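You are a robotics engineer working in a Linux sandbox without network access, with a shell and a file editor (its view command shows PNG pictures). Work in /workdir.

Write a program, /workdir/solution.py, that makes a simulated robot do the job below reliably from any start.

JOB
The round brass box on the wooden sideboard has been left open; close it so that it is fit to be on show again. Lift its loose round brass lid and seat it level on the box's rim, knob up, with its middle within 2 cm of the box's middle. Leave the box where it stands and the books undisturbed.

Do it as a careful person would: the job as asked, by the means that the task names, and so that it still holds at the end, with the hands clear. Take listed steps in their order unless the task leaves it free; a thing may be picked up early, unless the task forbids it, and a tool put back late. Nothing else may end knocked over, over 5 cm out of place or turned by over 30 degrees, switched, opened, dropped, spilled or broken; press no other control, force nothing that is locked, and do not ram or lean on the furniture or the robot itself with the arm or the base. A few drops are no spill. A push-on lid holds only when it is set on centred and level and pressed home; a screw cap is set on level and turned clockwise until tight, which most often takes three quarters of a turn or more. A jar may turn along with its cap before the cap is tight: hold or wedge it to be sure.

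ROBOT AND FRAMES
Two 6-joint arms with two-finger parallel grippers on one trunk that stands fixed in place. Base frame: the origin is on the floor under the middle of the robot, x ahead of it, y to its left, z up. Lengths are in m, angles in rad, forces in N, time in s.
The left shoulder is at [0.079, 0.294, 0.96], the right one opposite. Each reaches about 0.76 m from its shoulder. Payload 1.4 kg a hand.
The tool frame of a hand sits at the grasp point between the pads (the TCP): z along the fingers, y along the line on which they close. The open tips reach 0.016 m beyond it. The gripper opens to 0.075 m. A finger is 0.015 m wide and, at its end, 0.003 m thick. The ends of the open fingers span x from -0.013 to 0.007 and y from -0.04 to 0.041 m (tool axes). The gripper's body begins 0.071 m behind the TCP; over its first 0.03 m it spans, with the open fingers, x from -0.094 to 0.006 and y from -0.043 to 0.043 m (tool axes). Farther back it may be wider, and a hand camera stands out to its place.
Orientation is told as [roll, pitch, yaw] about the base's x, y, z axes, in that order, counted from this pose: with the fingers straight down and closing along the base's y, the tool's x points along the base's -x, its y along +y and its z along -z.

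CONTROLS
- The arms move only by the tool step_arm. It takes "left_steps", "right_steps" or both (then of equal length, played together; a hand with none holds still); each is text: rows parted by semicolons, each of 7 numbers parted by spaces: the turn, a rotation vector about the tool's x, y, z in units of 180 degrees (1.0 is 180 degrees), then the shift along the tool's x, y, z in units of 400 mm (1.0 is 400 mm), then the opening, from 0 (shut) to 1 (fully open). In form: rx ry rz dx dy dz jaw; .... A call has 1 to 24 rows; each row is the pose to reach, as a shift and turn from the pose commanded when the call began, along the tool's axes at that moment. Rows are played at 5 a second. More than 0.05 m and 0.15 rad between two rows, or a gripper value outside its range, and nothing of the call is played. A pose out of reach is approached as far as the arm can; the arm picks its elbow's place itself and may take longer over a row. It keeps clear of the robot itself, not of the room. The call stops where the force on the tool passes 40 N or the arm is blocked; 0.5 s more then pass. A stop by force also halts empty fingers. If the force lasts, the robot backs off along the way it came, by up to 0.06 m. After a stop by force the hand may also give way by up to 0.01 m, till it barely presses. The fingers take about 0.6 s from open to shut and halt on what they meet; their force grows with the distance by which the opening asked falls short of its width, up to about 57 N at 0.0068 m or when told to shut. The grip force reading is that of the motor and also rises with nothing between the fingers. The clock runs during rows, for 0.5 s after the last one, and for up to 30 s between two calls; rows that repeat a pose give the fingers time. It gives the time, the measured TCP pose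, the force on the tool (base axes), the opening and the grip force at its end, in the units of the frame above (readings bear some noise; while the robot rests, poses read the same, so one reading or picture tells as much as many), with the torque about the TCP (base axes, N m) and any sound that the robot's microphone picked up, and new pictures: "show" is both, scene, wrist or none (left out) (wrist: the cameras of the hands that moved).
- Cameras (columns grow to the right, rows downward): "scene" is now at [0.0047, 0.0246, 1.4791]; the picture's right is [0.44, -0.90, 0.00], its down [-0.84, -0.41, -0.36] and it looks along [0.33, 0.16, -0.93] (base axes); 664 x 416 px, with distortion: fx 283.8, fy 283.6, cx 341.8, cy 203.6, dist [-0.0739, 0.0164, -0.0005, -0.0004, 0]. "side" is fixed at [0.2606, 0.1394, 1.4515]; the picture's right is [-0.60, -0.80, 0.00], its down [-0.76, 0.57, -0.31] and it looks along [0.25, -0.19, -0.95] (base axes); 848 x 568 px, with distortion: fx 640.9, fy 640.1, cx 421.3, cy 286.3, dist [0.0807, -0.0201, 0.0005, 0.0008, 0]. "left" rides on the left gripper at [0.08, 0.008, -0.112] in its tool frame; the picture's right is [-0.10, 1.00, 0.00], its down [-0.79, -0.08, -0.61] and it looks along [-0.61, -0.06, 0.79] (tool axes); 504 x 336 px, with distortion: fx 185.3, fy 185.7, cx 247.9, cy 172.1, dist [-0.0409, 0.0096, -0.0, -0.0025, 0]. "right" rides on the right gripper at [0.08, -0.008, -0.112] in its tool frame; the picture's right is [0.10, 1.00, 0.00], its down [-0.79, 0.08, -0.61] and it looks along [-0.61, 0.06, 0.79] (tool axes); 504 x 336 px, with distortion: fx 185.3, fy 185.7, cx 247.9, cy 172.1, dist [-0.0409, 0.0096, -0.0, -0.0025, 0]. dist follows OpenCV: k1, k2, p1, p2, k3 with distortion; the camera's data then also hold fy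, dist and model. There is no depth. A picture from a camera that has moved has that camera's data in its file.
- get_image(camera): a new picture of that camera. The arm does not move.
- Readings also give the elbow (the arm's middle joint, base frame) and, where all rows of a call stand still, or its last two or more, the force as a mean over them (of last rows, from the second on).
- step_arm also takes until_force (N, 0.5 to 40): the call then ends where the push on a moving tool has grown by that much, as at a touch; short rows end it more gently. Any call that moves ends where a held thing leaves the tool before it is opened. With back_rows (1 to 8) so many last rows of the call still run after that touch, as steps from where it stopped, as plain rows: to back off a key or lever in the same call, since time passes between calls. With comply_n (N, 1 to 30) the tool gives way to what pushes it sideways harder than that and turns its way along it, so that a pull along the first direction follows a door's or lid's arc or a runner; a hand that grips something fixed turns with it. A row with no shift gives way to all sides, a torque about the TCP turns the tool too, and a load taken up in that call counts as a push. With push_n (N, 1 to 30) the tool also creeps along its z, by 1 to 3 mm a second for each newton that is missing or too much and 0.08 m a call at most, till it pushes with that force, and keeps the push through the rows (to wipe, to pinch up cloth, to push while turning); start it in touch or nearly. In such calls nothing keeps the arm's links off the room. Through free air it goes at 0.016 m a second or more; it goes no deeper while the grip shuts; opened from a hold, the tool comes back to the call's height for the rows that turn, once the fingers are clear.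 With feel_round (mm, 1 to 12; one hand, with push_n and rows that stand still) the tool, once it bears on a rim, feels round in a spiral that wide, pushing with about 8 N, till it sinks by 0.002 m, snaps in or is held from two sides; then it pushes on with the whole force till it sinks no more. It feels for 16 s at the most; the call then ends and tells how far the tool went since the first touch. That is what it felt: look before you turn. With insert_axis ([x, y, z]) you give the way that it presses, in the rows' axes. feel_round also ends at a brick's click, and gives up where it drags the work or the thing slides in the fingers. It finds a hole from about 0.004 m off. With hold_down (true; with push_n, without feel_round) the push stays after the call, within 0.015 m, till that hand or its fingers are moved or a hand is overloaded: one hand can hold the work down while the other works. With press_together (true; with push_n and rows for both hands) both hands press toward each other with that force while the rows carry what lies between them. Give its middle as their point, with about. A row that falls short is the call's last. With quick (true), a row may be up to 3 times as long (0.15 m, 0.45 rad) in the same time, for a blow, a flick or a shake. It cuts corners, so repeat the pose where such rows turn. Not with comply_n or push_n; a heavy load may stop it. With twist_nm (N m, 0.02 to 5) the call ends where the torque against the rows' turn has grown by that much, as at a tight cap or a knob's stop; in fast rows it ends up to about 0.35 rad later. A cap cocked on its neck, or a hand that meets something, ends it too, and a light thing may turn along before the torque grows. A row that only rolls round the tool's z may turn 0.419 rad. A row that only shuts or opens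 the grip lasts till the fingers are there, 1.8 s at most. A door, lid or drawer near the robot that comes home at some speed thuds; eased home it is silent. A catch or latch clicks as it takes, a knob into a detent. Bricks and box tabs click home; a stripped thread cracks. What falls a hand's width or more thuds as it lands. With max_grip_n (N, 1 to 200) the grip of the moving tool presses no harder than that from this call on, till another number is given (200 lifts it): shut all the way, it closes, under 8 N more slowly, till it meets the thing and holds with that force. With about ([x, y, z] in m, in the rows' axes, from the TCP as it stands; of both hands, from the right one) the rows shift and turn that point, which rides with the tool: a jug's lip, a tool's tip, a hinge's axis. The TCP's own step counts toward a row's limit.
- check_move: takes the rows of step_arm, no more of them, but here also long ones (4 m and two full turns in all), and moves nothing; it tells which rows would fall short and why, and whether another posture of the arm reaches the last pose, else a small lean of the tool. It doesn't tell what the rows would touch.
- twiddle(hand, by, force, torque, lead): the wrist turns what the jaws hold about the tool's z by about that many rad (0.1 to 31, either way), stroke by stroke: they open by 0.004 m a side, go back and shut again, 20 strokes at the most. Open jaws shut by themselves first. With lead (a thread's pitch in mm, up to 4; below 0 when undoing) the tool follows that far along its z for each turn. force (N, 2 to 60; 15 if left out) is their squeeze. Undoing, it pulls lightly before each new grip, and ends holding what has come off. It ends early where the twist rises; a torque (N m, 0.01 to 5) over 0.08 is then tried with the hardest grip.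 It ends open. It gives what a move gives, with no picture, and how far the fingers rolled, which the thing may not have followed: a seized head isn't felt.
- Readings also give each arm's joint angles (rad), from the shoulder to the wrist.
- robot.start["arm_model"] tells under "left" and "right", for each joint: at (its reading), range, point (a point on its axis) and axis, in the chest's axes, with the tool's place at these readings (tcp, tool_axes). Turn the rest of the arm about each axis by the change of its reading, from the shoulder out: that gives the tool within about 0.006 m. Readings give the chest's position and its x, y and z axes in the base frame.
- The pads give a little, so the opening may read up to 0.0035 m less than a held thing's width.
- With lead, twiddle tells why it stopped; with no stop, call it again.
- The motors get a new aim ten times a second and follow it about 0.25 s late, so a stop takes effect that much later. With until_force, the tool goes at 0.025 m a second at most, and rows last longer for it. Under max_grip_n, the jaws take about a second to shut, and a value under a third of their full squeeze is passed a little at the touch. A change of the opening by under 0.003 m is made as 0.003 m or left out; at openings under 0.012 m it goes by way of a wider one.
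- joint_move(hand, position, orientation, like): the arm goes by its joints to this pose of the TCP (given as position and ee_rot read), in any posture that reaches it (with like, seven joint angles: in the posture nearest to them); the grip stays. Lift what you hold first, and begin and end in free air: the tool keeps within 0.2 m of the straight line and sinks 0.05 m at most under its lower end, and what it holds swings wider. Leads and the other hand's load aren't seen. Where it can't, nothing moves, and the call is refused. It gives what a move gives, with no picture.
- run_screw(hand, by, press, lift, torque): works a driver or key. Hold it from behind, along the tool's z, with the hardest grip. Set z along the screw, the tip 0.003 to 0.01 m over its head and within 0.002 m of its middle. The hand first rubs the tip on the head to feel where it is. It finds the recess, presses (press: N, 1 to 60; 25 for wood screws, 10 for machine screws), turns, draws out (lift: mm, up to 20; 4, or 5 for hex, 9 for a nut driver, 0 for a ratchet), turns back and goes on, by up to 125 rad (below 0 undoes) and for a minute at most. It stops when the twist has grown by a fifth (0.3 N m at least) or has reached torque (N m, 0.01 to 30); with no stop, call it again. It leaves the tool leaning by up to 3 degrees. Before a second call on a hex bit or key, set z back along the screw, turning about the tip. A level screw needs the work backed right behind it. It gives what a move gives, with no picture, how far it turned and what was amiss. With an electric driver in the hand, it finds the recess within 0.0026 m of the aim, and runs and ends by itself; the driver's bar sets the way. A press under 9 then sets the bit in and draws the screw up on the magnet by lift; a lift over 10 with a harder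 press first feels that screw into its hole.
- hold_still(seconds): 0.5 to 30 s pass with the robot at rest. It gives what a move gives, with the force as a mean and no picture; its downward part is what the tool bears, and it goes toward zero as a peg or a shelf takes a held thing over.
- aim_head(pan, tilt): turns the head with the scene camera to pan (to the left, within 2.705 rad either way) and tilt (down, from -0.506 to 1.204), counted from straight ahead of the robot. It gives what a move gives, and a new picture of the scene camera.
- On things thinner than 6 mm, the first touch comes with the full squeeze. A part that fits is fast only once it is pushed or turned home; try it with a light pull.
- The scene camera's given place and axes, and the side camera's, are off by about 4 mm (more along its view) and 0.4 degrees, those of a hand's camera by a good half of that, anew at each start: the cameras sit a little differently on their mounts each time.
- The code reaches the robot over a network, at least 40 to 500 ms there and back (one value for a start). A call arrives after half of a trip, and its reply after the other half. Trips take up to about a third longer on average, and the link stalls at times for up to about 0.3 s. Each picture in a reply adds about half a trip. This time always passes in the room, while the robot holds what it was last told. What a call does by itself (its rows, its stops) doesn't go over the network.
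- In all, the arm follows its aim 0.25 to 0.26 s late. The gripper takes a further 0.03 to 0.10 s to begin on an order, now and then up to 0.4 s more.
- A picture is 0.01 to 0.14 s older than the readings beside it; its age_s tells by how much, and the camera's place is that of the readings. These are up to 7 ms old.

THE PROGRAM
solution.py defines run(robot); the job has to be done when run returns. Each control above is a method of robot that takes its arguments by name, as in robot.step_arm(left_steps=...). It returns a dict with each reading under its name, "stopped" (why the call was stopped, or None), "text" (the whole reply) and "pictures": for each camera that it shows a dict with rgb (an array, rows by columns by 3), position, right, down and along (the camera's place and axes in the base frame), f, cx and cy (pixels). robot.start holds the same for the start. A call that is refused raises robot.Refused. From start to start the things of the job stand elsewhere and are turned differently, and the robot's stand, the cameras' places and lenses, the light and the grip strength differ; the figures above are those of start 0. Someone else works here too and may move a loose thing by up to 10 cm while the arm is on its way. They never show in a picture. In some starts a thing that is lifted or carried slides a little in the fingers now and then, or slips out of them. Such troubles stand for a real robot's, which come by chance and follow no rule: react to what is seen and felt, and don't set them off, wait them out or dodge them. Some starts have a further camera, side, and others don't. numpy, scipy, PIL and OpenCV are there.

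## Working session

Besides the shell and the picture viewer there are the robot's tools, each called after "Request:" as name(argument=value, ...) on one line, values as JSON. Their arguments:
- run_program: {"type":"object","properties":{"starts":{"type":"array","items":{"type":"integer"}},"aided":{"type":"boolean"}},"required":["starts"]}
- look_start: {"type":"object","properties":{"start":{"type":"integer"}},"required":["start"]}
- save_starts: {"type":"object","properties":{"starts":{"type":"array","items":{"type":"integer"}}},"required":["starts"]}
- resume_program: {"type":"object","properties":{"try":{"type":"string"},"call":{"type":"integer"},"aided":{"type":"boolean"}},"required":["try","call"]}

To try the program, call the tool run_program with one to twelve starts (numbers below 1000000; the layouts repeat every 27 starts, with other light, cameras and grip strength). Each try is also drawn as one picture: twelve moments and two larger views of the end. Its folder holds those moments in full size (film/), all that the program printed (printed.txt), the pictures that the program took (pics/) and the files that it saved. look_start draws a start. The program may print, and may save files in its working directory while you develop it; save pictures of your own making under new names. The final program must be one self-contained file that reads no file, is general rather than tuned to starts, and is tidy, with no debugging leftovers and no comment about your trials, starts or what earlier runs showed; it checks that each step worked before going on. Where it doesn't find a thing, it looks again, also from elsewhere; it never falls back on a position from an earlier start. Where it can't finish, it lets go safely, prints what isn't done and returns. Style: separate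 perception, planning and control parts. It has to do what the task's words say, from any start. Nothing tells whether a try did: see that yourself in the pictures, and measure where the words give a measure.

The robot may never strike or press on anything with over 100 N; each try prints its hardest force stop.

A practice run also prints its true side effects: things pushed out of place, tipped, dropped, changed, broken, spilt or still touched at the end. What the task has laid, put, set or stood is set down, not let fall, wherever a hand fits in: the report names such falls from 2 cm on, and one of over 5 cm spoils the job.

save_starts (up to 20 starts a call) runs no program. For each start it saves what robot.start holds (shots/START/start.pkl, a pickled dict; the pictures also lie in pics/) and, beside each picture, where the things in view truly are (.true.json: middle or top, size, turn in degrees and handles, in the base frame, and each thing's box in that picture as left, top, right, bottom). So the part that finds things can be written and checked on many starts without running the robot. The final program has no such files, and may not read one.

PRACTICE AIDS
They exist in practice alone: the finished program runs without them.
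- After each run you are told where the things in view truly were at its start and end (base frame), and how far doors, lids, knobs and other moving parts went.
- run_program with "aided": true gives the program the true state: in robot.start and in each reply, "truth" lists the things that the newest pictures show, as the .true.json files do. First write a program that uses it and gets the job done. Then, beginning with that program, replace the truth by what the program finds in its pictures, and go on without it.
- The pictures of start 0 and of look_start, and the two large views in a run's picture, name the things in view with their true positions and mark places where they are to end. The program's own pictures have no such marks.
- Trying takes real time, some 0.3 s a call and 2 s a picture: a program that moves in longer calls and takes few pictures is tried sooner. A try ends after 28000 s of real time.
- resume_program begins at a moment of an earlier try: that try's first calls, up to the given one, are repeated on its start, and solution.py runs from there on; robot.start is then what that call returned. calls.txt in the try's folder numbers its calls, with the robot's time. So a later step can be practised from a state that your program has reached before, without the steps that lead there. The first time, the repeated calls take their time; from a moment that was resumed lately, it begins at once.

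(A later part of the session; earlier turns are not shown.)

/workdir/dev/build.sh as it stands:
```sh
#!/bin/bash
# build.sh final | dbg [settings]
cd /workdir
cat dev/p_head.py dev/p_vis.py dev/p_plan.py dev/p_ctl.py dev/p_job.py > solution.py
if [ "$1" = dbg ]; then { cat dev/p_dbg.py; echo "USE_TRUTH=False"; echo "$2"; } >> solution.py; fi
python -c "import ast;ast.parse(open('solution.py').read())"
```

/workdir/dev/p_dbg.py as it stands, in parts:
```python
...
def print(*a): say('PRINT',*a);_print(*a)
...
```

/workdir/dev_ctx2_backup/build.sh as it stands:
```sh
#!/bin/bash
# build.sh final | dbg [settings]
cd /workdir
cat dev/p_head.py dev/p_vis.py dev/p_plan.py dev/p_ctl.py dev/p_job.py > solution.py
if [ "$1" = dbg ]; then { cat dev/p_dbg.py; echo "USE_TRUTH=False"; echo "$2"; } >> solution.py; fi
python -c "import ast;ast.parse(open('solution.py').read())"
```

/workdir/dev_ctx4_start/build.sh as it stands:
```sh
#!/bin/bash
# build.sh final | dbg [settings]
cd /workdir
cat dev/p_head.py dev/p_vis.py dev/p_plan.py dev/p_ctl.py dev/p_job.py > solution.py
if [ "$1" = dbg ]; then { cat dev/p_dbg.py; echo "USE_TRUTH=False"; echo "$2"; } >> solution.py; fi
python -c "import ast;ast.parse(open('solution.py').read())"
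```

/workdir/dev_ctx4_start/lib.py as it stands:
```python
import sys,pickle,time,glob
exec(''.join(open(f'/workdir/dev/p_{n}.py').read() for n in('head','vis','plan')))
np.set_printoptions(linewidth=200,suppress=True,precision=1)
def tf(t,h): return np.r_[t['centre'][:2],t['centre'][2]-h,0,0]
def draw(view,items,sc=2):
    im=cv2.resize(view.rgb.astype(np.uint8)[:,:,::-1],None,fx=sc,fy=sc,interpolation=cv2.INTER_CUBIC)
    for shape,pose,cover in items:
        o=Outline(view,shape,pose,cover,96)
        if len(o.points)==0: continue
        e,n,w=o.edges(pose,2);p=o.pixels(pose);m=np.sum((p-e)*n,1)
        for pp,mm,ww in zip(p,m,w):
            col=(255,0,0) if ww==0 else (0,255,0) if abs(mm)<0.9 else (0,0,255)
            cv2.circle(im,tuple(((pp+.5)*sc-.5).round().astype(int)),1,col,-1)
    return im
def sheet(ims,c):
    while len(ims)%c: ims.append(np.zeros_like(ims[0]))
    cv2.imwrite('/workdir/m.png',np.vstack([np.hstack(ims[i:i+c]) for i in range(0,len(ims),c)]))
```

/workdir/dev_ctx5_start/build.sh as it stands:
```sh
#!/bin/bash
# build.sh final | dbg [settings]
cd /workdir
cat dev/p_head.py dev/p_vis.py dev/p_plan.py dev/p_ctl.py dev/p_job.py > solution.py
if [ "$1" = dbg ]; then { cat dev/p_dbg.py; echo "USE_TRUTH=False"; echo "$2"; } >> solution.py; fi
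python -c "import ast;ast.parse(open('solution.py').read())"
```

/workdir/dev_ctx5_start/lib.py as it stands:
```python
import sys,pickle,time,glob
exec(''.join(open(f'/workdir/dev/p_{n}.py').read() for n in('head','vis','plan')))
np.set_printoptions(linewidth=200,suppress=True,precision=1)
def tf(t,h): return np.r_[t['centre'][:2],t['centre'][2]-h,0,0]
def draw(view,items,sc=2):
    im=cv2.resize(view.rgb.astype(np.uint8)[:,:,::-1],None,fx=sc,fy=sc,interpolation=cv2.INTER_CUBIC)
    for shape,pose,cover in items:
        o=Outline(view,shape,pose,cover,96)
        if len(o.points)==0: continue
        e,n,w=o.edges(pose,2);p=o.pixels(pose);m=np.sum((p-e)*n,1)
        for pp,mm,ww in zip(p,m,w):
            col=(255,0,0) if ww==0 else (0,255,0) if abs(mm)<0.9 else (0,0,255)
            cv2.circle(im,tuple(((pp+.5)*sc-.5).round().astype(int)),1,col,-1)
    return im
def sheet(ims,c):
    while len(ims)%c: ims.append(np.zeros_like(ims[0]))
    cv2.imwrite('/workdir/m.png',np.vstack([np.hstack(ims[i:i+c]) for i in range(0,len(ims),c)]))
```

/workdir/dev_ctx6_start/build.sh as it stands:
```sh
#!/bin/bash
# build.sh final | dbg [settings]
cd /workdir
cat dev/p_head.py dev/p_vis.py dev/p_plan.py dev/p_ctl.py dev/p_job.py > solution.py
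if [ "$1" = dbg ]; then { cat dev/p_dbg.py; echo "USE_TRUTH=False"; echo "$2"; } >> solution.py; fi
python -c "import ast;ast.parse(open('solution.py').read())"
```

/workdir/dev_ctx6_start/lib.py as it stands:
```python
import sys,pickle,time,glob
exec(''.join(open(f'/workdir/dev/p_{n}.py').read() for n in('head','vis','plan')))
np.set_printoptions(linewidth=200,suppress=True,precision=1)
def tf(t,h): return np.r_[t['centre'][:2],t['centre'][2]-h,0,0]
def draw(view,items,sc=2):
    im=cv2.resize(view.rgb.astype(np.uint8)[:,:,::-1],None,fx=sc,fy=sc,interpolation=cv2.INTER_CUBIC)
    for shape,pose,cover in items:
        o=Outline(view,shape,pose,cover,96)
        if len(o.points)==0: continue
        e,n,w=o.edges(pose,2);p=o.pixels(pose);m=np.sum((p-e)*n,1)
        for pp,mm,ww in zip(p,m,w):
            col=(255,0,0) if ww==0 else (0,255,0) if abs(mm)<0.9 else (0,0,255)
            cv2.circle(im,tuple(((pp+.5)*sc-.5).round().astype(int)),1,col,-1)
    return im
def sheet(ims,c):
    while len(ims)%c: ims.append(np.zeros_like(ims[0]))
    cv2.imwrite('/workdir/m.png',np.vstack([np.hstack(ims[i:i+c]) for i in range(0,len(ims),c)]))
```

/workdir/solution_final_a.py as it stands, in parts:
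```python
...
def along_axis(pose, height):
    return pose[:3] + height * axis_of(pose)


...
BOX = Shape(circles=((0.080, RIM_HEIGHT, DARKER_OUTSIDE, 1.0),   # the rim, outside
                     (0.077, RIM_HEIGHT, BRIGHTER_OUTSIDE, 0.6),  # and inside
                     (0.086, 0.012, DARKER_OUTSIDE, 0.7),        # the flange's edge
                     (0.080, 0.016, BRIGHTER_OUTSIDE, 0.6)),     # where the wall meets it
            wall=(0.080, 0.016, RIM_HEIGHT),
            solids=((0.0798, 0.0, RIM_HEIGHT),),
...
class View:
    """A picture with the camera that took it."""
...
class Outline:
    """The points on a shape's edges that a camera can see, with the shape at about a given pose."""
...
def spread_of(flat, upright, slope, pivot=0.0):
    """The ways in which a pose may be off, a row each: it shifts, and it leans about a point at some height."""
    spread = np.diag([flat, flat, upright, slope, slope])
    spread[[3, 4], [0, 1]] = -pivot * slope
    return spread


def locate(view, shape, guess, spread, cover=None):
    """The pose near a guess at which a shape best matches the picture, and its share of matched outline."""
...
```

Request:
run_program(starts=[236,237,238,239,240,241,242])

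```text
start 236: the program ran to its end; ended at 86 s after 42 calls; force stops 0; side effects: none; picture: runs/037_start236/film.png
truly, at the start (base frame, m): brass lid middle [0.416, 0.214, 0.58], turned -133.0 degrees; round brass box middle [0.587, 0.086, 0.582], turned 113.0 degrees; Ferns book middle [0.182, 0.469, 0.651], turned -43.0 degrees; Paper book middle [0.185, 0.444, 0.626], turned -48.0 degrees; Quiet Rooms book middle [0.221, 0.437, 0.601], turned -39.0 degrees; Stone book middle [0.235, 0.437, 0.574], turned -45.0 degrees; far top sideboard drawer middle [0.366, 0.285, 0.426], slid to 0.0 (shut 0.0, open 0.3); near top sideboard drawer middle [0.638, 0.012, 0.426], slid to 0.0 (shut 0.0, open 0.3)
truly, at the end (base frame, m): brass lid middle [0.584, 0.086, 0.62], turned -152.0 degrees; round brass box middle [0.587, 0.086, 0.582], turned 113.0 degrees; Ferns book middle [0.182, 0.469, 0.651], turned -43.0 degrees; Paper book middle [0.185, 0.444, 0.626], turned -48.0 degrees; Quiet Rooms book middle [0.221, 0.437, 0.601], turned -39.0 degrees; Stone book middle [0.235, 0.437, 0.574], turned -45.0 degrees; far top sideboard drawer middle [0.366, 0.285, 0.426], slid to 0.0 (shut 0.0, open 0.3)
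truly, parts that move: far top sideboard drawer slides from 0 (shut) to 300 (open) mm: 0 at the start, 0 to 0 on the way, 0 at the end; near top sideboard drawer slides from 0 (shut) to 300 (open) mm: 0 at the start, 0 to 0 on the way, 0 at the end; far middle sideboard drawer slides from 0 (shut) to 300 (open) mm: 0 at the start, 0 to 0 on the way, 0 at the end; near middle sideboard drawer slides from 0 (shut) to 300 (open) mm: 0 at the start, 0 to 0 on the way, 0 at the end
The box is closed.

start 237: the program ran to its end; ended at 355 s after 138 calls; force stops 0; side effects: none; picture: runs/037_start237/film.png
truly, at the start (base frame, m): brass lid middle [0.361, 0.205, 0.58], turned -49.0 degrees; round brass box middle [0.572, 0.006, 0.582], turned -105.0 degrees; Quiet Rooms book middle [0.219, 0.438, 0.601], turned -39.0 degrees; Stone book middle [0.233, 0.438, 0.574], turned -45.0 degrees; Paper book middle [0.184, 0.445, 0.626], turned -48.0 degrees; Ferns book middle [0.18, 0.47, 0.651], turned -43.0 degrees; far top sideboard drawer middle [0.366, 0.285, 0.426], slid to 0.0 (shut 0.0, open 0.3)
truly, at the end (base frame, m): brass lid middle [0.572, 0.008, 0.62], turned -73.0 degrees; round brass box middle [0.572, 0.006, 0.582], turned -105.0 degrees; Ferns book middle [0.18, 0.47, 0.651], turned -43.0 degrees; Paper book middle [0.184, 0.445, 0.626], turned -48.0 degrees; Quiet Rooms book middle [0.219, 0.438, 0.601], turned -39.0 degrees; Stone book middle [0.233, 0.438, 0.574], turned -45.0 degrees; far top sideboard drawer middle [0.366, 0.285, 0.426], slid to 0.0 (shut 0.0, open 0.3)
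truly, parts that move: far top sideboard drawer slides from 0 (shut) to 300 (open) mm: 0 at the start, 0 to 0 on the way, 0 at the end; near top sideboard drawer slides from 0 (shut) to 300 (open) mm: 0 at the start, 0 to 0 on the way, 0 at the end; far middle sideboard drawer slides from 0 (shut) to 300 (open) mm: 0 at the start, 0 to 0 on the way, 0 at the end; near middle sideboard drawer slides from 0 (shut) to 300 (open) mm: 0 at the start, 0 to 0 on the way, 0 at the end
Setback: the box is not under the lid.
Setback: the box is not under the lid.
Setback: the box is not under the lid.
The box is closed.

start 238: the program ran to its end; ended at 108 s after 47 calls; force stops 0; side effects: none; picture: runs/037_start238/film.png
truly, at the start (base frame, m): brass lid middle [0.507, 0.266, 0.58], turned -137.0 degrees; round brass box middle [0.584, 0.041, 0.582], turned -149.0 degrees; Ferns book middle [0.218, 0.433, 0.651], turned -43.0 degrees; Paper book middle [0.221, 0.408, 0.626], turned -48.0 degrees; Quiet Rooms book middle [0.257, 0.401, 0.601], turned -39.0 degrees; Stone book middle [0.271, 0.401, 0.574], turned -45.0 degrees; far top sideboard drawer middle [0.401, 0.249, 0.426], slid to 0.0 (shut 0.0, open 0.3)
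truly, at the end (base frame, m): brass lid middle [0.582, 0.041, 0.62], turned -158.0 degrees; round brass box middle [0.584, 0.041, 0.582], turned -149.0 degrees; Ferns book middle [0.218, 0.433, 0.651], turned -43.0 degrees; Paper book middle [0.221, 0.408, 0.626], turned -48.0 degrees; Quiet Rooms book middle [0.257, 0.401, 0.601], turned -39.0 degrees; Stone book middle [0.271, 0.401, 0.574], turned -45.0 degrees
truly, parts that move: far top sideboard drawer slides from 0 (shut) to 300 (open) mm: 0 at the start, 0 to 0 on the way, 0 at the end; near top sideboard drawer slides from 0 (shut) to 300 (open) mm: 0 at the start, 0 to 0 on the way, 0 at the end; far middle sideboard drawer slides from 0 (shut) to 300 (open) mm: 0 at the start, 0 to 0 on the way, 0 at the end; near middle sideboard drawer slides from 0 (shut) to 300 (open) mm: 0 at the start, 0 to 0 on the way, 0 at the end
Setback: the lid has moved.
The box is closed.

start 239: the program ran to its end; ended at 143 s after 64 calls; force stops 0; side effects: none; picture: runs/037_start239/film.png
truly, at the start (base frame, m): brass lid middle [0.602, 0.104, 0.58], turned 52.0 degrees; round brass box middle [0.709, -0.081, 0.582], turned 138.0 degrees; Ferns book middle [0.318, 0.332, 0.651], turned -43.0 degrees; Paper book middle [0.322, 0.308, 0.626], turned -48.0 degrees; Quiet Rooms book middle [0.357, 0.301, 0.601], turned -39.0 degrees; Stone book middle [0.371, 0.301, 0.574], turned -45.0 degrees; far top sideboard drawer middle [0.437, 0.214, 0.426], slid to 0.0 (shut 0.0, open 0.3)
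truly, at the end (base frame, m): brass lid middle [0.708, -0.081, 0.62], turned 51.0 degrees; round brass box middle [0.709, -0.081, 0.582], turned 138.0 degrees; Ferns book middle [0.318, 0.332, 0.651], turned -43.0 degrees; Paper book middle [0.322, 0.308, 0.626], turned -48.0 degrees; Quiet Rooms book middle [0.357, 0.301, 0.601], turned -39.0 degrees; Stone book middle [0.371, 0.301, 0.574], turned -45.0 degrees; short blue vase middle [0.143, 0.709, 0.707], turned 45.0 degrees
truly, parts that move: far top sideboard drawer slides from 0 (shut) to 300 (open) mm: 0 at the start, 0 to 0 on the way, 0 at the end; near top sideboard drawer slides from 0 (shut) to 300 (open) mm: 0 at the start, 0 to 0 on the way, 0 at the end; far middle sideboard drawer slides from 0 (shut) to 300 (open) mm: 0 at the start, 0 to 0 on the way, 0 at the end; near middle sideboard drawer slides from 0 (shut) to 300 (open) mm: 0 at the start, 0 to 0 on the way, 0 at the end
The box is closed.

start 240: the program ran to its end; ended at 69 s after 35 calls; force stops 0; side effects: none; picture: runs/037_start240/film.png
truly, at the start (base frame, m): brass lid middle [0.433, 0.348, 0.58], turned -133.0 degrees; round brass box middle [0.537, 0.12, 0.582], turned 174.0 degrees; Quiet Rooms book middle [0.192, 0.465, 0.601], turned -39.0 degrees; Paper book middle [0.157, 0.472, 0.626], turned -48.0 degrees; Ferns book middle [0.153, 0.497, 0.651], turned -43.0 degrees; Stone book middle [0.206, 0.465, 0.574], turned -45.0 degrees; far top sideboard drawer middle [0.366, 0.285, 0.426], slid to 0.0 (shut 0.0, open 0.3)
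truly, at the end (base frame, m): brass lid middle [0.535, 0.119, 0.62], turned -160.0 degrees; round brass box middle [0.537, 0.12, 0.582], turned 174.0 degrees; Ferns book middle [0.153, 0.497, 0.651], turned -43.0 degrees; Paper book middle [0.157, 0.472, 0.626], turned -48.0 degrees; Quiet Rooms book middle [0.192, 0.465, 0.601], turned -39.0 degrees; Stone book middle [0.206, 0.465, 0.574], turned -45.0 degrees; far top sideboard drawer middle [0.366, 0.285, 0.426], slid to 0.0 (shut 0.0, open 0.3)
truly, parts that move: far top sideboard drawer slides from 0 (shut) to 300 (open) mm: 0 at the start, 0 to 0 on the way, 0 at the end; near top sideboard drawer slides from 0 (shut) to 300 (open) mm: 0 at the start, 0 to 0 on the way, 0 at the end; far middle sideboard drawer slides from 0 (shut) to 300 (open) mm: 0 at the start, 0 to 0 on the way, 0 at the end; near middle sideboard drawer slides from 0 (shut) to 300 (open) mm: 0 at the start, 0 to 0 on the way, 0 at the end
The box is closed.

start 241: the program ran to its end; ended at 352 s after 154 calls; force stops 0; side effects: none; picture: runs/037_start241/film.png
truly, at the start (base frame, m): brass lid middle [0.556, 0.154, 0.58], turned -24.0 degrees; round brass box middle [0.709, -0.029, 0.582], turned -62.0 degrees; Paper book middle [0.349, 0.419, 0.626], turned -48.0 degrees; Ferns book middle [0.345, 0.444, 0.651], turned -43.0 degrees; Quiet Rooms book middle [0.384, 0.412, 0.601], turned -39.0 degrees; Stone book middle [0.398, 0.412, 0.574], turned -45.0 degrees; far top sideboard drawer middle [0.401, 0.32, 0.426], slid to 0.0 (shut 0.0, open 0.3)
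truly, at the end (base frame, m): brass lid middle [0.709, -0.028, 0.62], turned -48.0 degrees; round brass box middle [0.709, -0.029, 0.582], turned -62.0 degrees; Ferns book middle [0.345, 0.444, 0.651], turned -43.0 degrees; Paper book middle [0.349, 0.419, 0.626], turned -48.0 degrees; Quiet Rooms book middle [0.384, 0.412, 0.601], turned -39.0 degrees; Stone book middle [0.398, 0.412, 0.574], turned -45.0 degrees; far top sideboard drawer middle [0.401, 0.32, 0.426], slid to 0.0 (shut 0.0, open 0.3)
truly, parts that move: far top sideboard drawer slides from 0 (shut) to 300 (open) mm: 0 at the start, 0 to 0 on the way, 0 at the end; near top sideboard drawer slides from 0 (shut) to 300 (open) mm: 0 at the start, 0 to 0 on the way, 0 at the end; near middle sideboard drawer slides from 0 (shut) to 300 (open) mm: 0 at the start, 0 to 0 on the way, 0 at the end; far middle sideboard drawer slides from 0 (shut) to 300 (open) mm: 0 at the start, 0 to 0 on the way, 0 at the end
Setback: right arm: stopped in row 14 (right hand): the held thing left the tool; the commanded pose is now the measured one.
Setback: left arm: stopped in row 6 (left hand): the held thing left the tool; the commanded pose is now the measured one.
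Setback: left arm: stopped in row 5 (left hand): the held thing left the tool; the commanded pose is now the measured one.
The box is closed.

start 242: the program ran to its end; ended at 90 s after 39 calls; force stops 0; side effects: none; picture: runs/037_start242/film.png
truly, at the start (base frame, m): brass lid middle [0.554, 0.232, 0.58], turned -54.0 degrees; round brass box middle [0.626, -0.02, 0.582], turned -152.0 degrees; Ferns book middle [0.254, 0.397, 0.651], turned -43.0 degrees; Paper book middle [0.257, 0.372, 0.626], turned -48.0 degrees; Quiet Rooms book middle [0.293, 0.365, 0.601], turned -39.0 degrees; Stone book middle [0.307, 0.365, 0.574], turned -45.0 degrees; far top sideboard drawer middle [0.401, 0.249, 0.426], slid to 0.0 (shut 0.0, open 0.3)
truly, at the end (base frame, m): brass lid middle [0.627, -0.021, 0.62], turned -95.0 degrees; round brass box middle [0.627, -0.02, 0.582], turned -152.0 degrees; Ferns book middle [0.254, 0.397, 0.651], turned -43.0 degrees; Paper book middle [0.257, 0.372, 0.626], turned -48.0 degrees; Quiet Rooms book middle [0.293, 0.365, 0.601], turned -39.0 degrees; Stone book middle [0.307, 0.365, 0.574], turned -45.0 degrees
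truly, parts that move: far top sideboard drawer slides from 0 (shut) to 300 (open) mm: 0 at the start, 0 to 0 on the way, 0 at the end; near top sideboard drawer slides from 0 (shut) to 300 (open) mm: 0 at the start, 0 to 0 on the way, 0 at the end; far middle sideboard drawer slides from 0 (shut) to 300 (open) mm: 0 at the start, 0 to 0 on the way, 0 at the end; near middle sideboard drawer slides from 0 (shut) to 300 (open) mm: 0 at the start, 0 to 0 on the way, 0 at the end
The box is closed.
```

```bash
cd /workdir; ls runs/037_start237/pics/*left.png | wc -l; python - <<'EOF'
import glob,cv2,numpy as np
fs=sorted(glob.glob('runs/037_start237/pics/*left.png'))[1:21]
ims=[]
for f in fs:
    im=cv2.rotate(cv2.imread(f),cv2.ROTATE_180);cv2.putText(im,f[-12:-4],(5,20),0,0.6,(0,255,0),2);ims.append(im)
while len(ims)%4: ims.append(ims[0]*0)
cv2.imwrite('m.png',np.vstack([np.hstack(ims[i:i+4]) for i in range(0,len(ims),4)]))
EOF
```

```text
12
```

View /workdir/m.png

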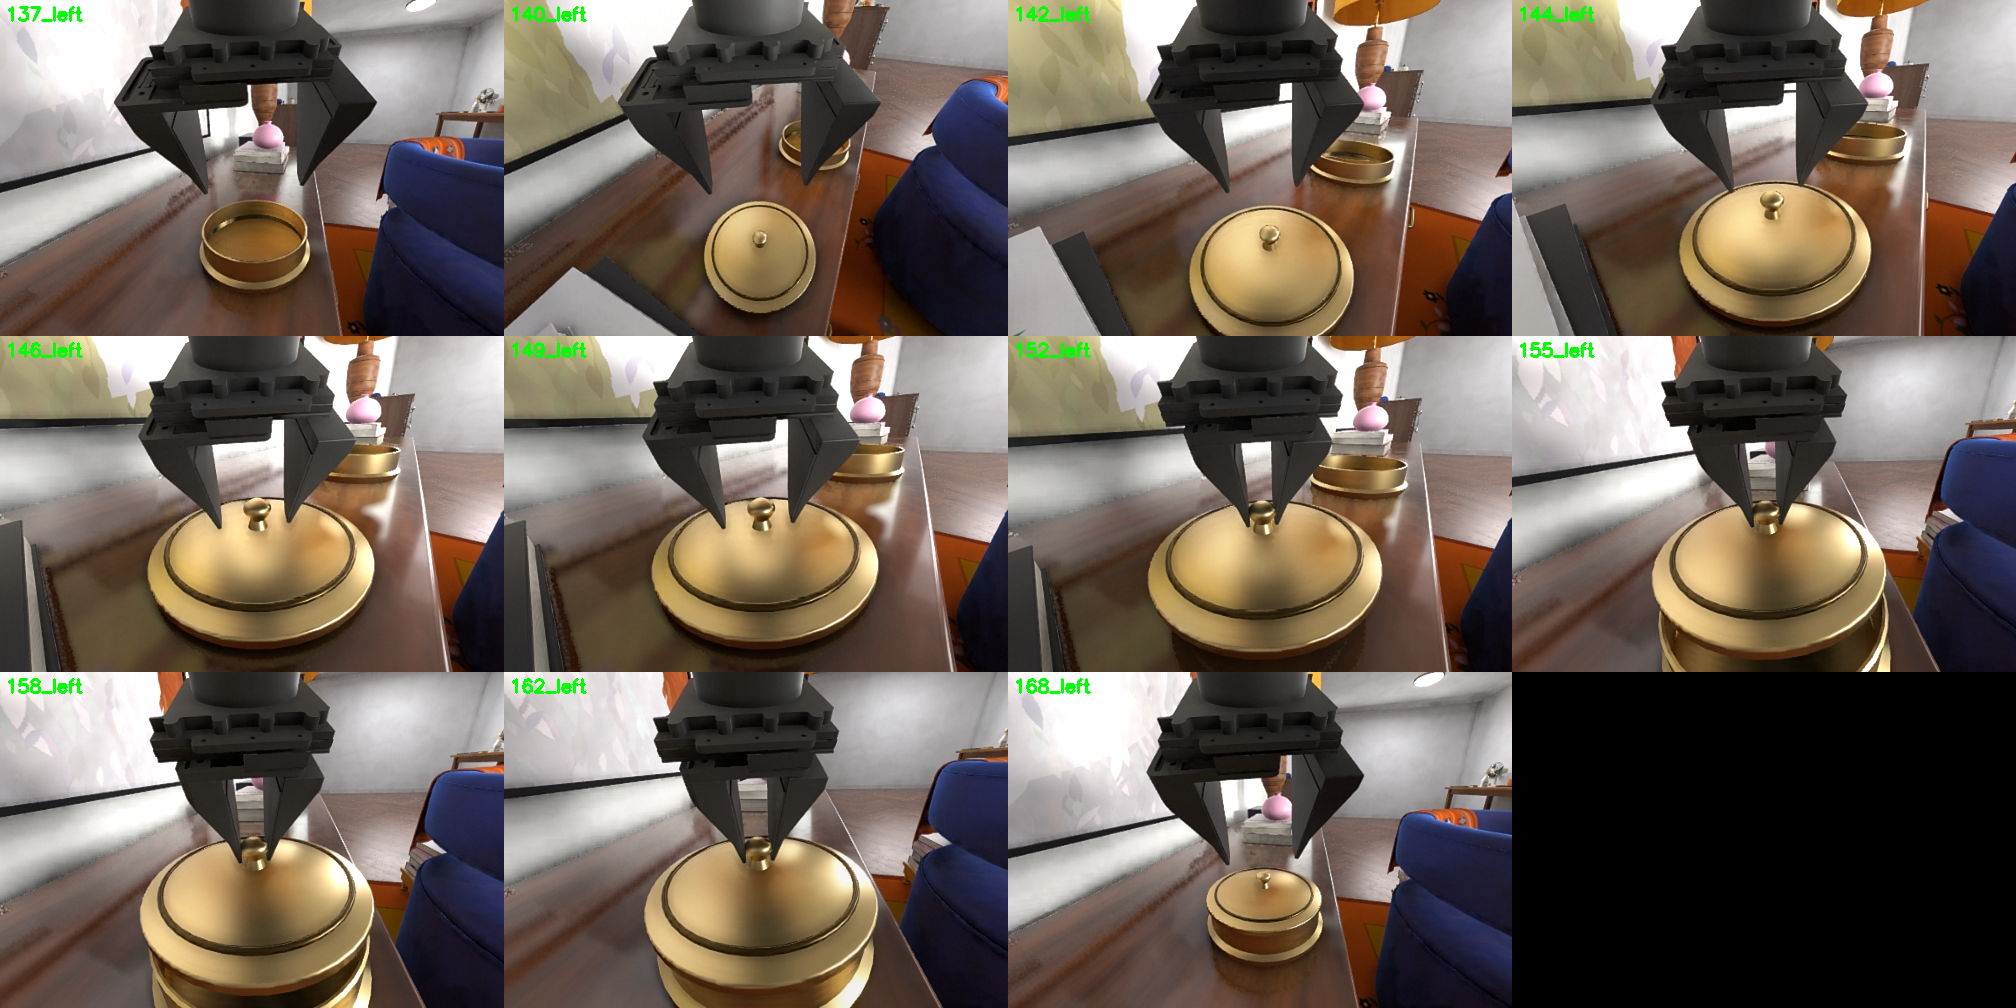

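```bash
cd /workdir; ls runs/037_start237/pics/*right.png | wc -l; python - <<'EOF'
import glob,cv2,numpy as np
fs=sorted(glob.glob('runs/037_start237/pics/*right.png'))[1:]
fs=fs[:12]+fs[-4:]
ims=[]
for f in fs:
    im=cv2.rotate(cv2.imread(f),cv2.ROTATE_180);cv2.putText(im,f[-13:-4],(5,20),0,0.6,(0,255,0),2);ims.append(im)
while len(ims)%4: ims.append(ims[0]*0)
cv2.imwrite('m.png',np.vstack([np.hstack(ims[i:i+4]) for i in range(0,len(ims),4)]))
EOF
dev/build.sh dbg "MOST_ROUNDS=1"
```

```text
25
```

View /workdir/m.png

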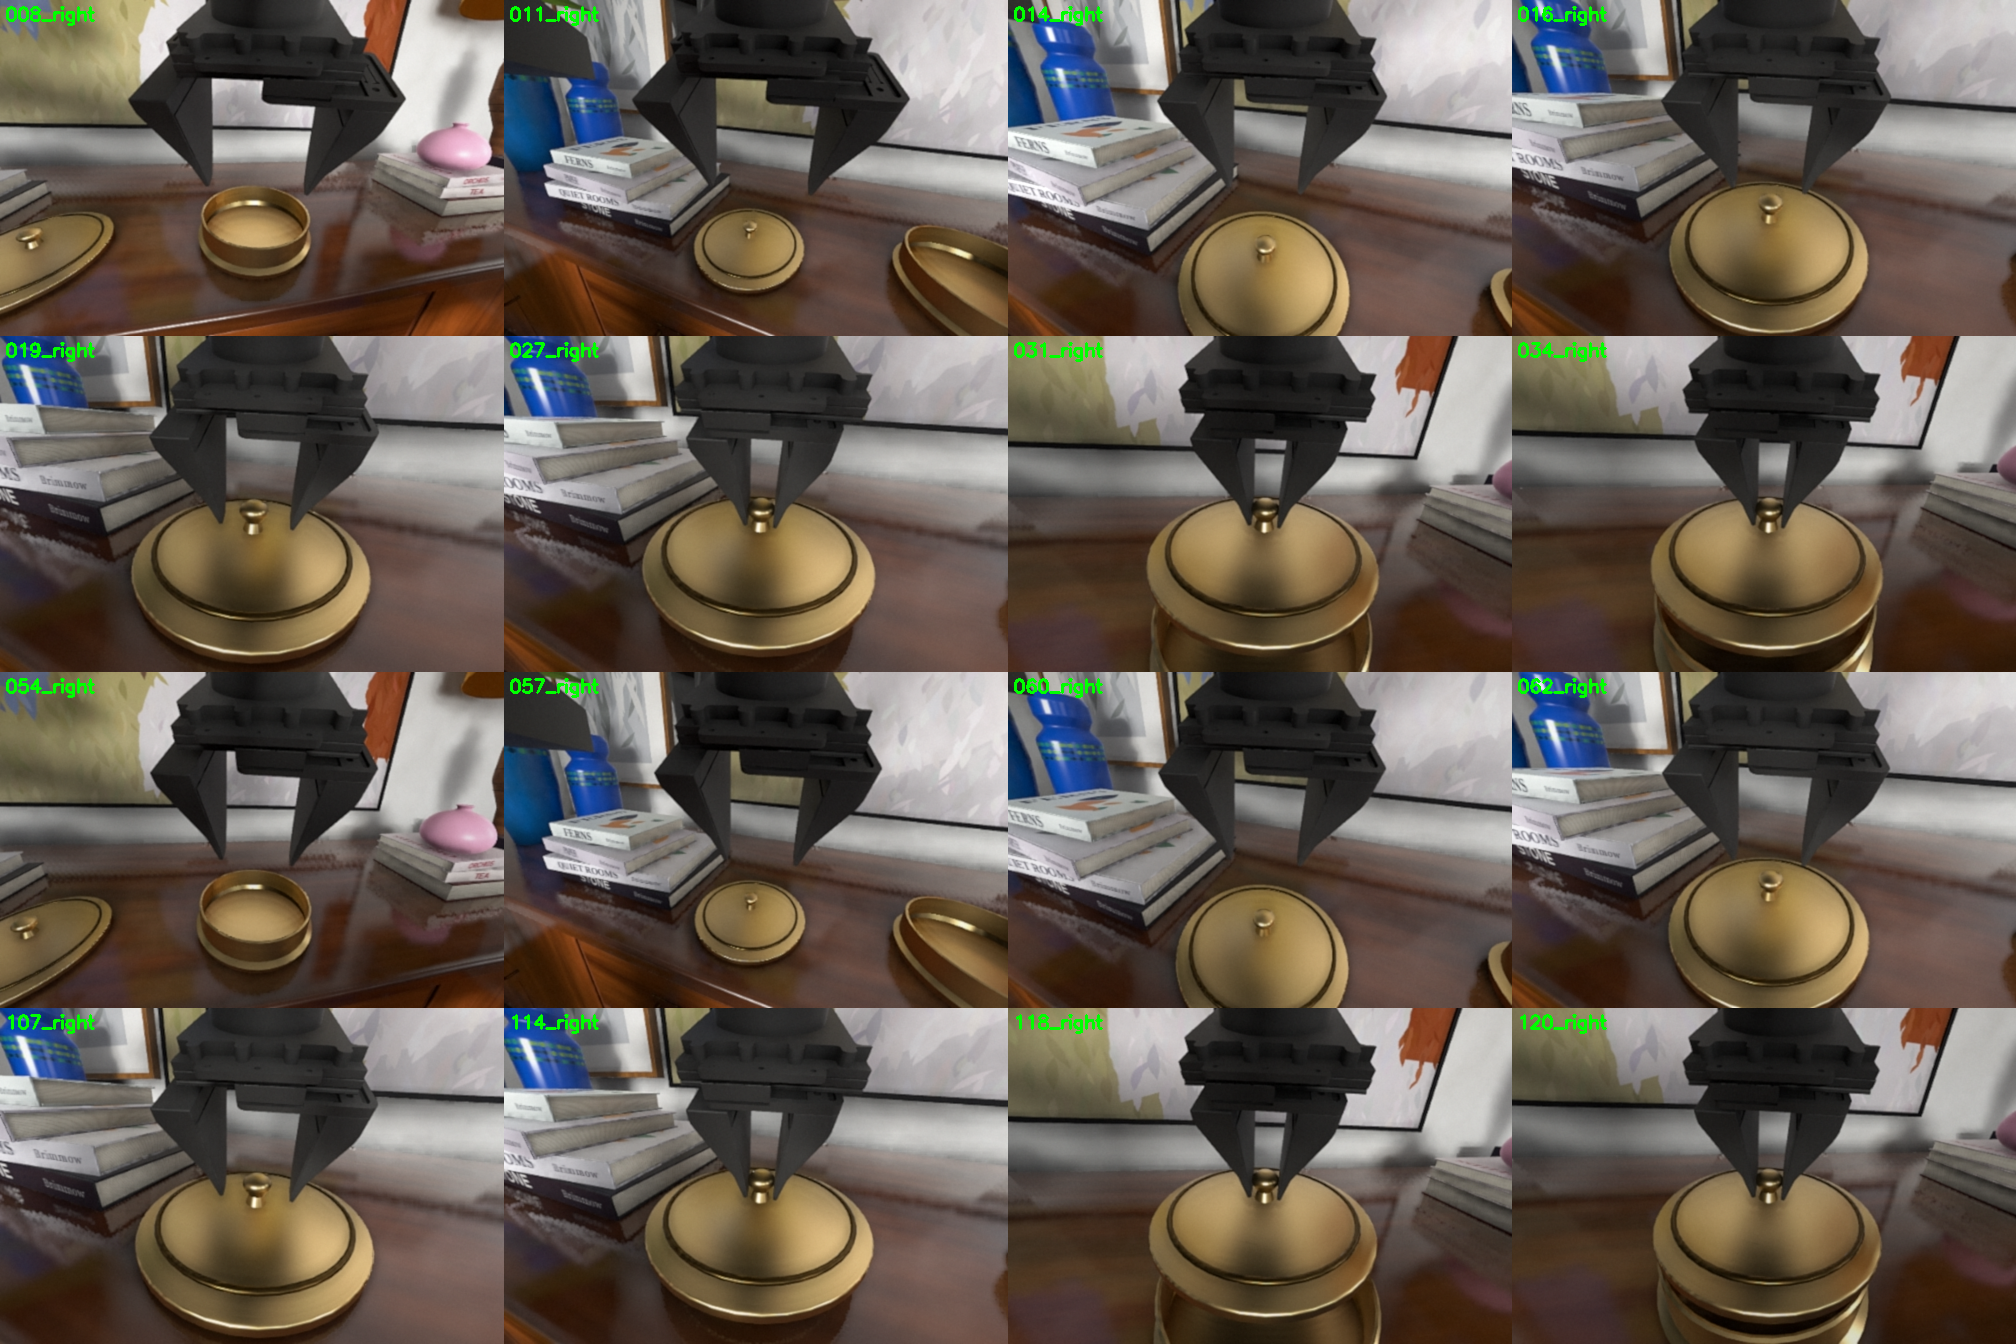

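Request:
run_program(starts=[237], aided=true)

```text
start 237: the program ran to its end; ended at 92 s after 36 calls; force stops 0; side effects: none; picture: runs/038_start237/film.png
truly, at the start (base frame, m): brass lid middle [0.361, 0.205, 0.58], turned -49.0 degrees; round brass box middle [0.572, 0.006, 0.582], turned -105.0 degrees; Quiet Rooms book middle [0.219, 0.438, 0.601], turned -39.0 degrees; Stone book middle [0.233, 0.438, 0.574], turned -45.0 degrees; Paper book middle [0.184, 0.445, 0.626], turned -48.0 degrees; Ferns book middle [0.18, 0.47, 0.651], turned -43.0 degrees; far top sideboard drawer middle [0.366, 0.285, 0.426], slid to 0.0 (shut 0.0, open 0.3)
truly, at the end (base frame, m): brass lid middle [0.365, 0.205, 0.58], turned -49.0 degrees; round brass box middle [0.572, 0.006, 0.582], turned -105.0 degrees; Ferns book middle [0.18, 0.47, 0.651], turned -43.0 degrees; Paper book middle [0.184, 0.445, 0.626], turned -48.0 degrees; Quiet Rooms book middle [0.219, 0.438, 0.601], turned -39.0 degrees; Stone book middle [0.233, 0.438, 0.574], turned -45.0 degrees; far top sideboard drawer middle [0.366, 0.285, 0.426], slid to 0.0 (shut 0.0, open 0.3)
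truly, parts that move: far top sideboard drawer slides from 0 (shut) to 300 (open) mm: 0 at the start, 0 to 0 on the way, 0 at the end; near top sideboard drawer slides from 0 (shut) to 300 (open) mm: 0 at the start, 0 to 0 on the way, 0 at the end; far middle sideboard drawer slides from 0 (shut) to 300 (open) mm: 0 at the start, 0 to 0 on the way, 0 at the end; near middle sideboard drawer slides from 0 (shut) to 300 (open) mm: 0 at the start, 0 to 0 on the way, 0 at the end
Setback: the box is not under the lid.
Not done: the lid is not seated on the box.
```

```bash
cd /workdir; python dev/lg.py 038_start237 | cut -c1-220; cat > dev/t_b237.py <<'EOF'
from lib import *
S=pickle.load(open(f'runs/{sys.argv[1]}/shots.pkl','rb'));ims=[]
for i in map(int,sys.argv[2].split(',')):
    s=S[i];v=View(s['pic']);(_,gl,lid,_),(_,g,p,_)=s['fits'][:2]
    t=(np.array(s['lid']['centre'])-s['box']['centre'])*1e3-[0,0,38]
    print(i,'true rel',t,'npoints40',len(Outline(v,BOX,g,lid,40).points),'96',len(Outline(v,BOX,g,lid,96).points))
    for sp in (spread_of(0.008,0.006,0.02),spread_of(0.016,0.006,0.02),spread_of(0.008,0.002,0.006)):
        q,m=locate(v,BOX,g,sp,lid);print('  m%.2f'%m,(q-g)[:3]*1e3,np.degrees((q-g)[3:]),'rel',(lid[:3]-along_axis(q,.04))*1e3,len(Outline(v,BOX,q,lid,96).points))
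        ims.append(np.ascontiguousarray(cv2.rotate(draw(v,[(BOX,q,lid)],3),cv2.ROTATE_180)[650:,380:1180]))
    ims.append(np.ascontiguousarray(cv2.rotate(draw(v,[(BOX,g,lid)],3),cv2.ROTATE_180)[650:,380:1180]))
sheet(ims,2)
EOF
python dev/t_b237.py 038_start237 6,7
```

```text
SURVEY lid [352.4 212.2 558.9] [0.7 -0.1] box [563.9 14.1 560.5] true lid [361 205 559.5] 0
PLAN right take 30/0/0 leave 30/0/0 lid [352.4 212.2 558.9] box [563.9 14.1 560.5]
#0 inspect L37.6/1.87 T[361 205 559.5] t0 | box m0.73 s[-3.7 -1.9] dg[12 12 18.3] e[3.9 20 19.3]
#1 inspect L37.9/1.83 T[361 205 559.5] t0 | lid m0.75 s[-2.5 -4.3] dg[-9.1 13 4.2] e[-5.7 32.1 22 ]
PLAN right take 30/0/0 leave 30/0/0 lid [355.3 237.1 581.5] box [575.9 26 578.8]
#2 aim_at_knob/take L34.8/1.08 T[361 205 559.5] t0 | lid m1.00 s[-2.4 -4.4] dg[1.1 -2.5 -6.3]
#3 aim_at_knob/take L34.9/1.03 T[361 205 559.5] t0 | lid m0.79 s[-2.4 -4.6] dg[0.2 -4.7 -0.1]
#4 aim_at_knob/take L35.6/0.83 T[361 205 559.5] t0 | lid m0.69 s[-2.4 -4.5] dg[-1.6 -2.1 -0.8]
#5 watch_lid/carry/seat L33.4/0.89 T[359 199 578.5] t1 | lid m0.74 s[-2.1 -3.9] dg[0.3 -0.4 -0.6]
#6 watch_lid/watch_box/centre L35.8/0.85 T[11 12 35] t2 | lid m0.72 s[-6.2 -3.2] dg[0.4 -0 -0.4] | box m0.71 s[-3.9 -2 ] dg[4.5 -5.5 -7.4] REL [9.4 10.8 34 ] slant [-2.4 -1.2]
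#7 watch_lid/watch_box/centre L34.4/0.83 T[7 5 19] t1 | lid m0.76 s[-4.9 -2.5] dg[0.1 -0.1 0.4] | round brass box NOT FOUND m0.23
PRINT Setback: the box is not under the lid.
PRINT Not done: the lid is not seated on the box.

6 true rel [11. 12. 35.] npoints40 19 96 45
  m0.71 [ 4.5 -5.4 -7.4] [-0.1 -0. ] rel [ 9.4 10.8 34. ] 40
  m0.71 [ 4.5 -5.5 -7.4] [-0.1 -0. ] rel [ 9.4 10.8 34. ] 40
  m0.38 [ 5.5 -5.1 -0.3] [-0. -0.] rel [ 8.4 10.4 26.9] 47
7 true rel [ 7.  5. 19.] npoints40 30 96 74
  m0.23 [13.9 -2.9  2.1] [0.1 0. ] rel [-3.9  1.4  7.8] 32
  m0.23 [14.2 -2.9  1.6] [0.1 0. ] rel [-4.2  1.3  8.4] 32
  m0.17 [13.9 -2.2  0.4] [0. 0.] rel [-3.8  0.6  9.5] 32
```

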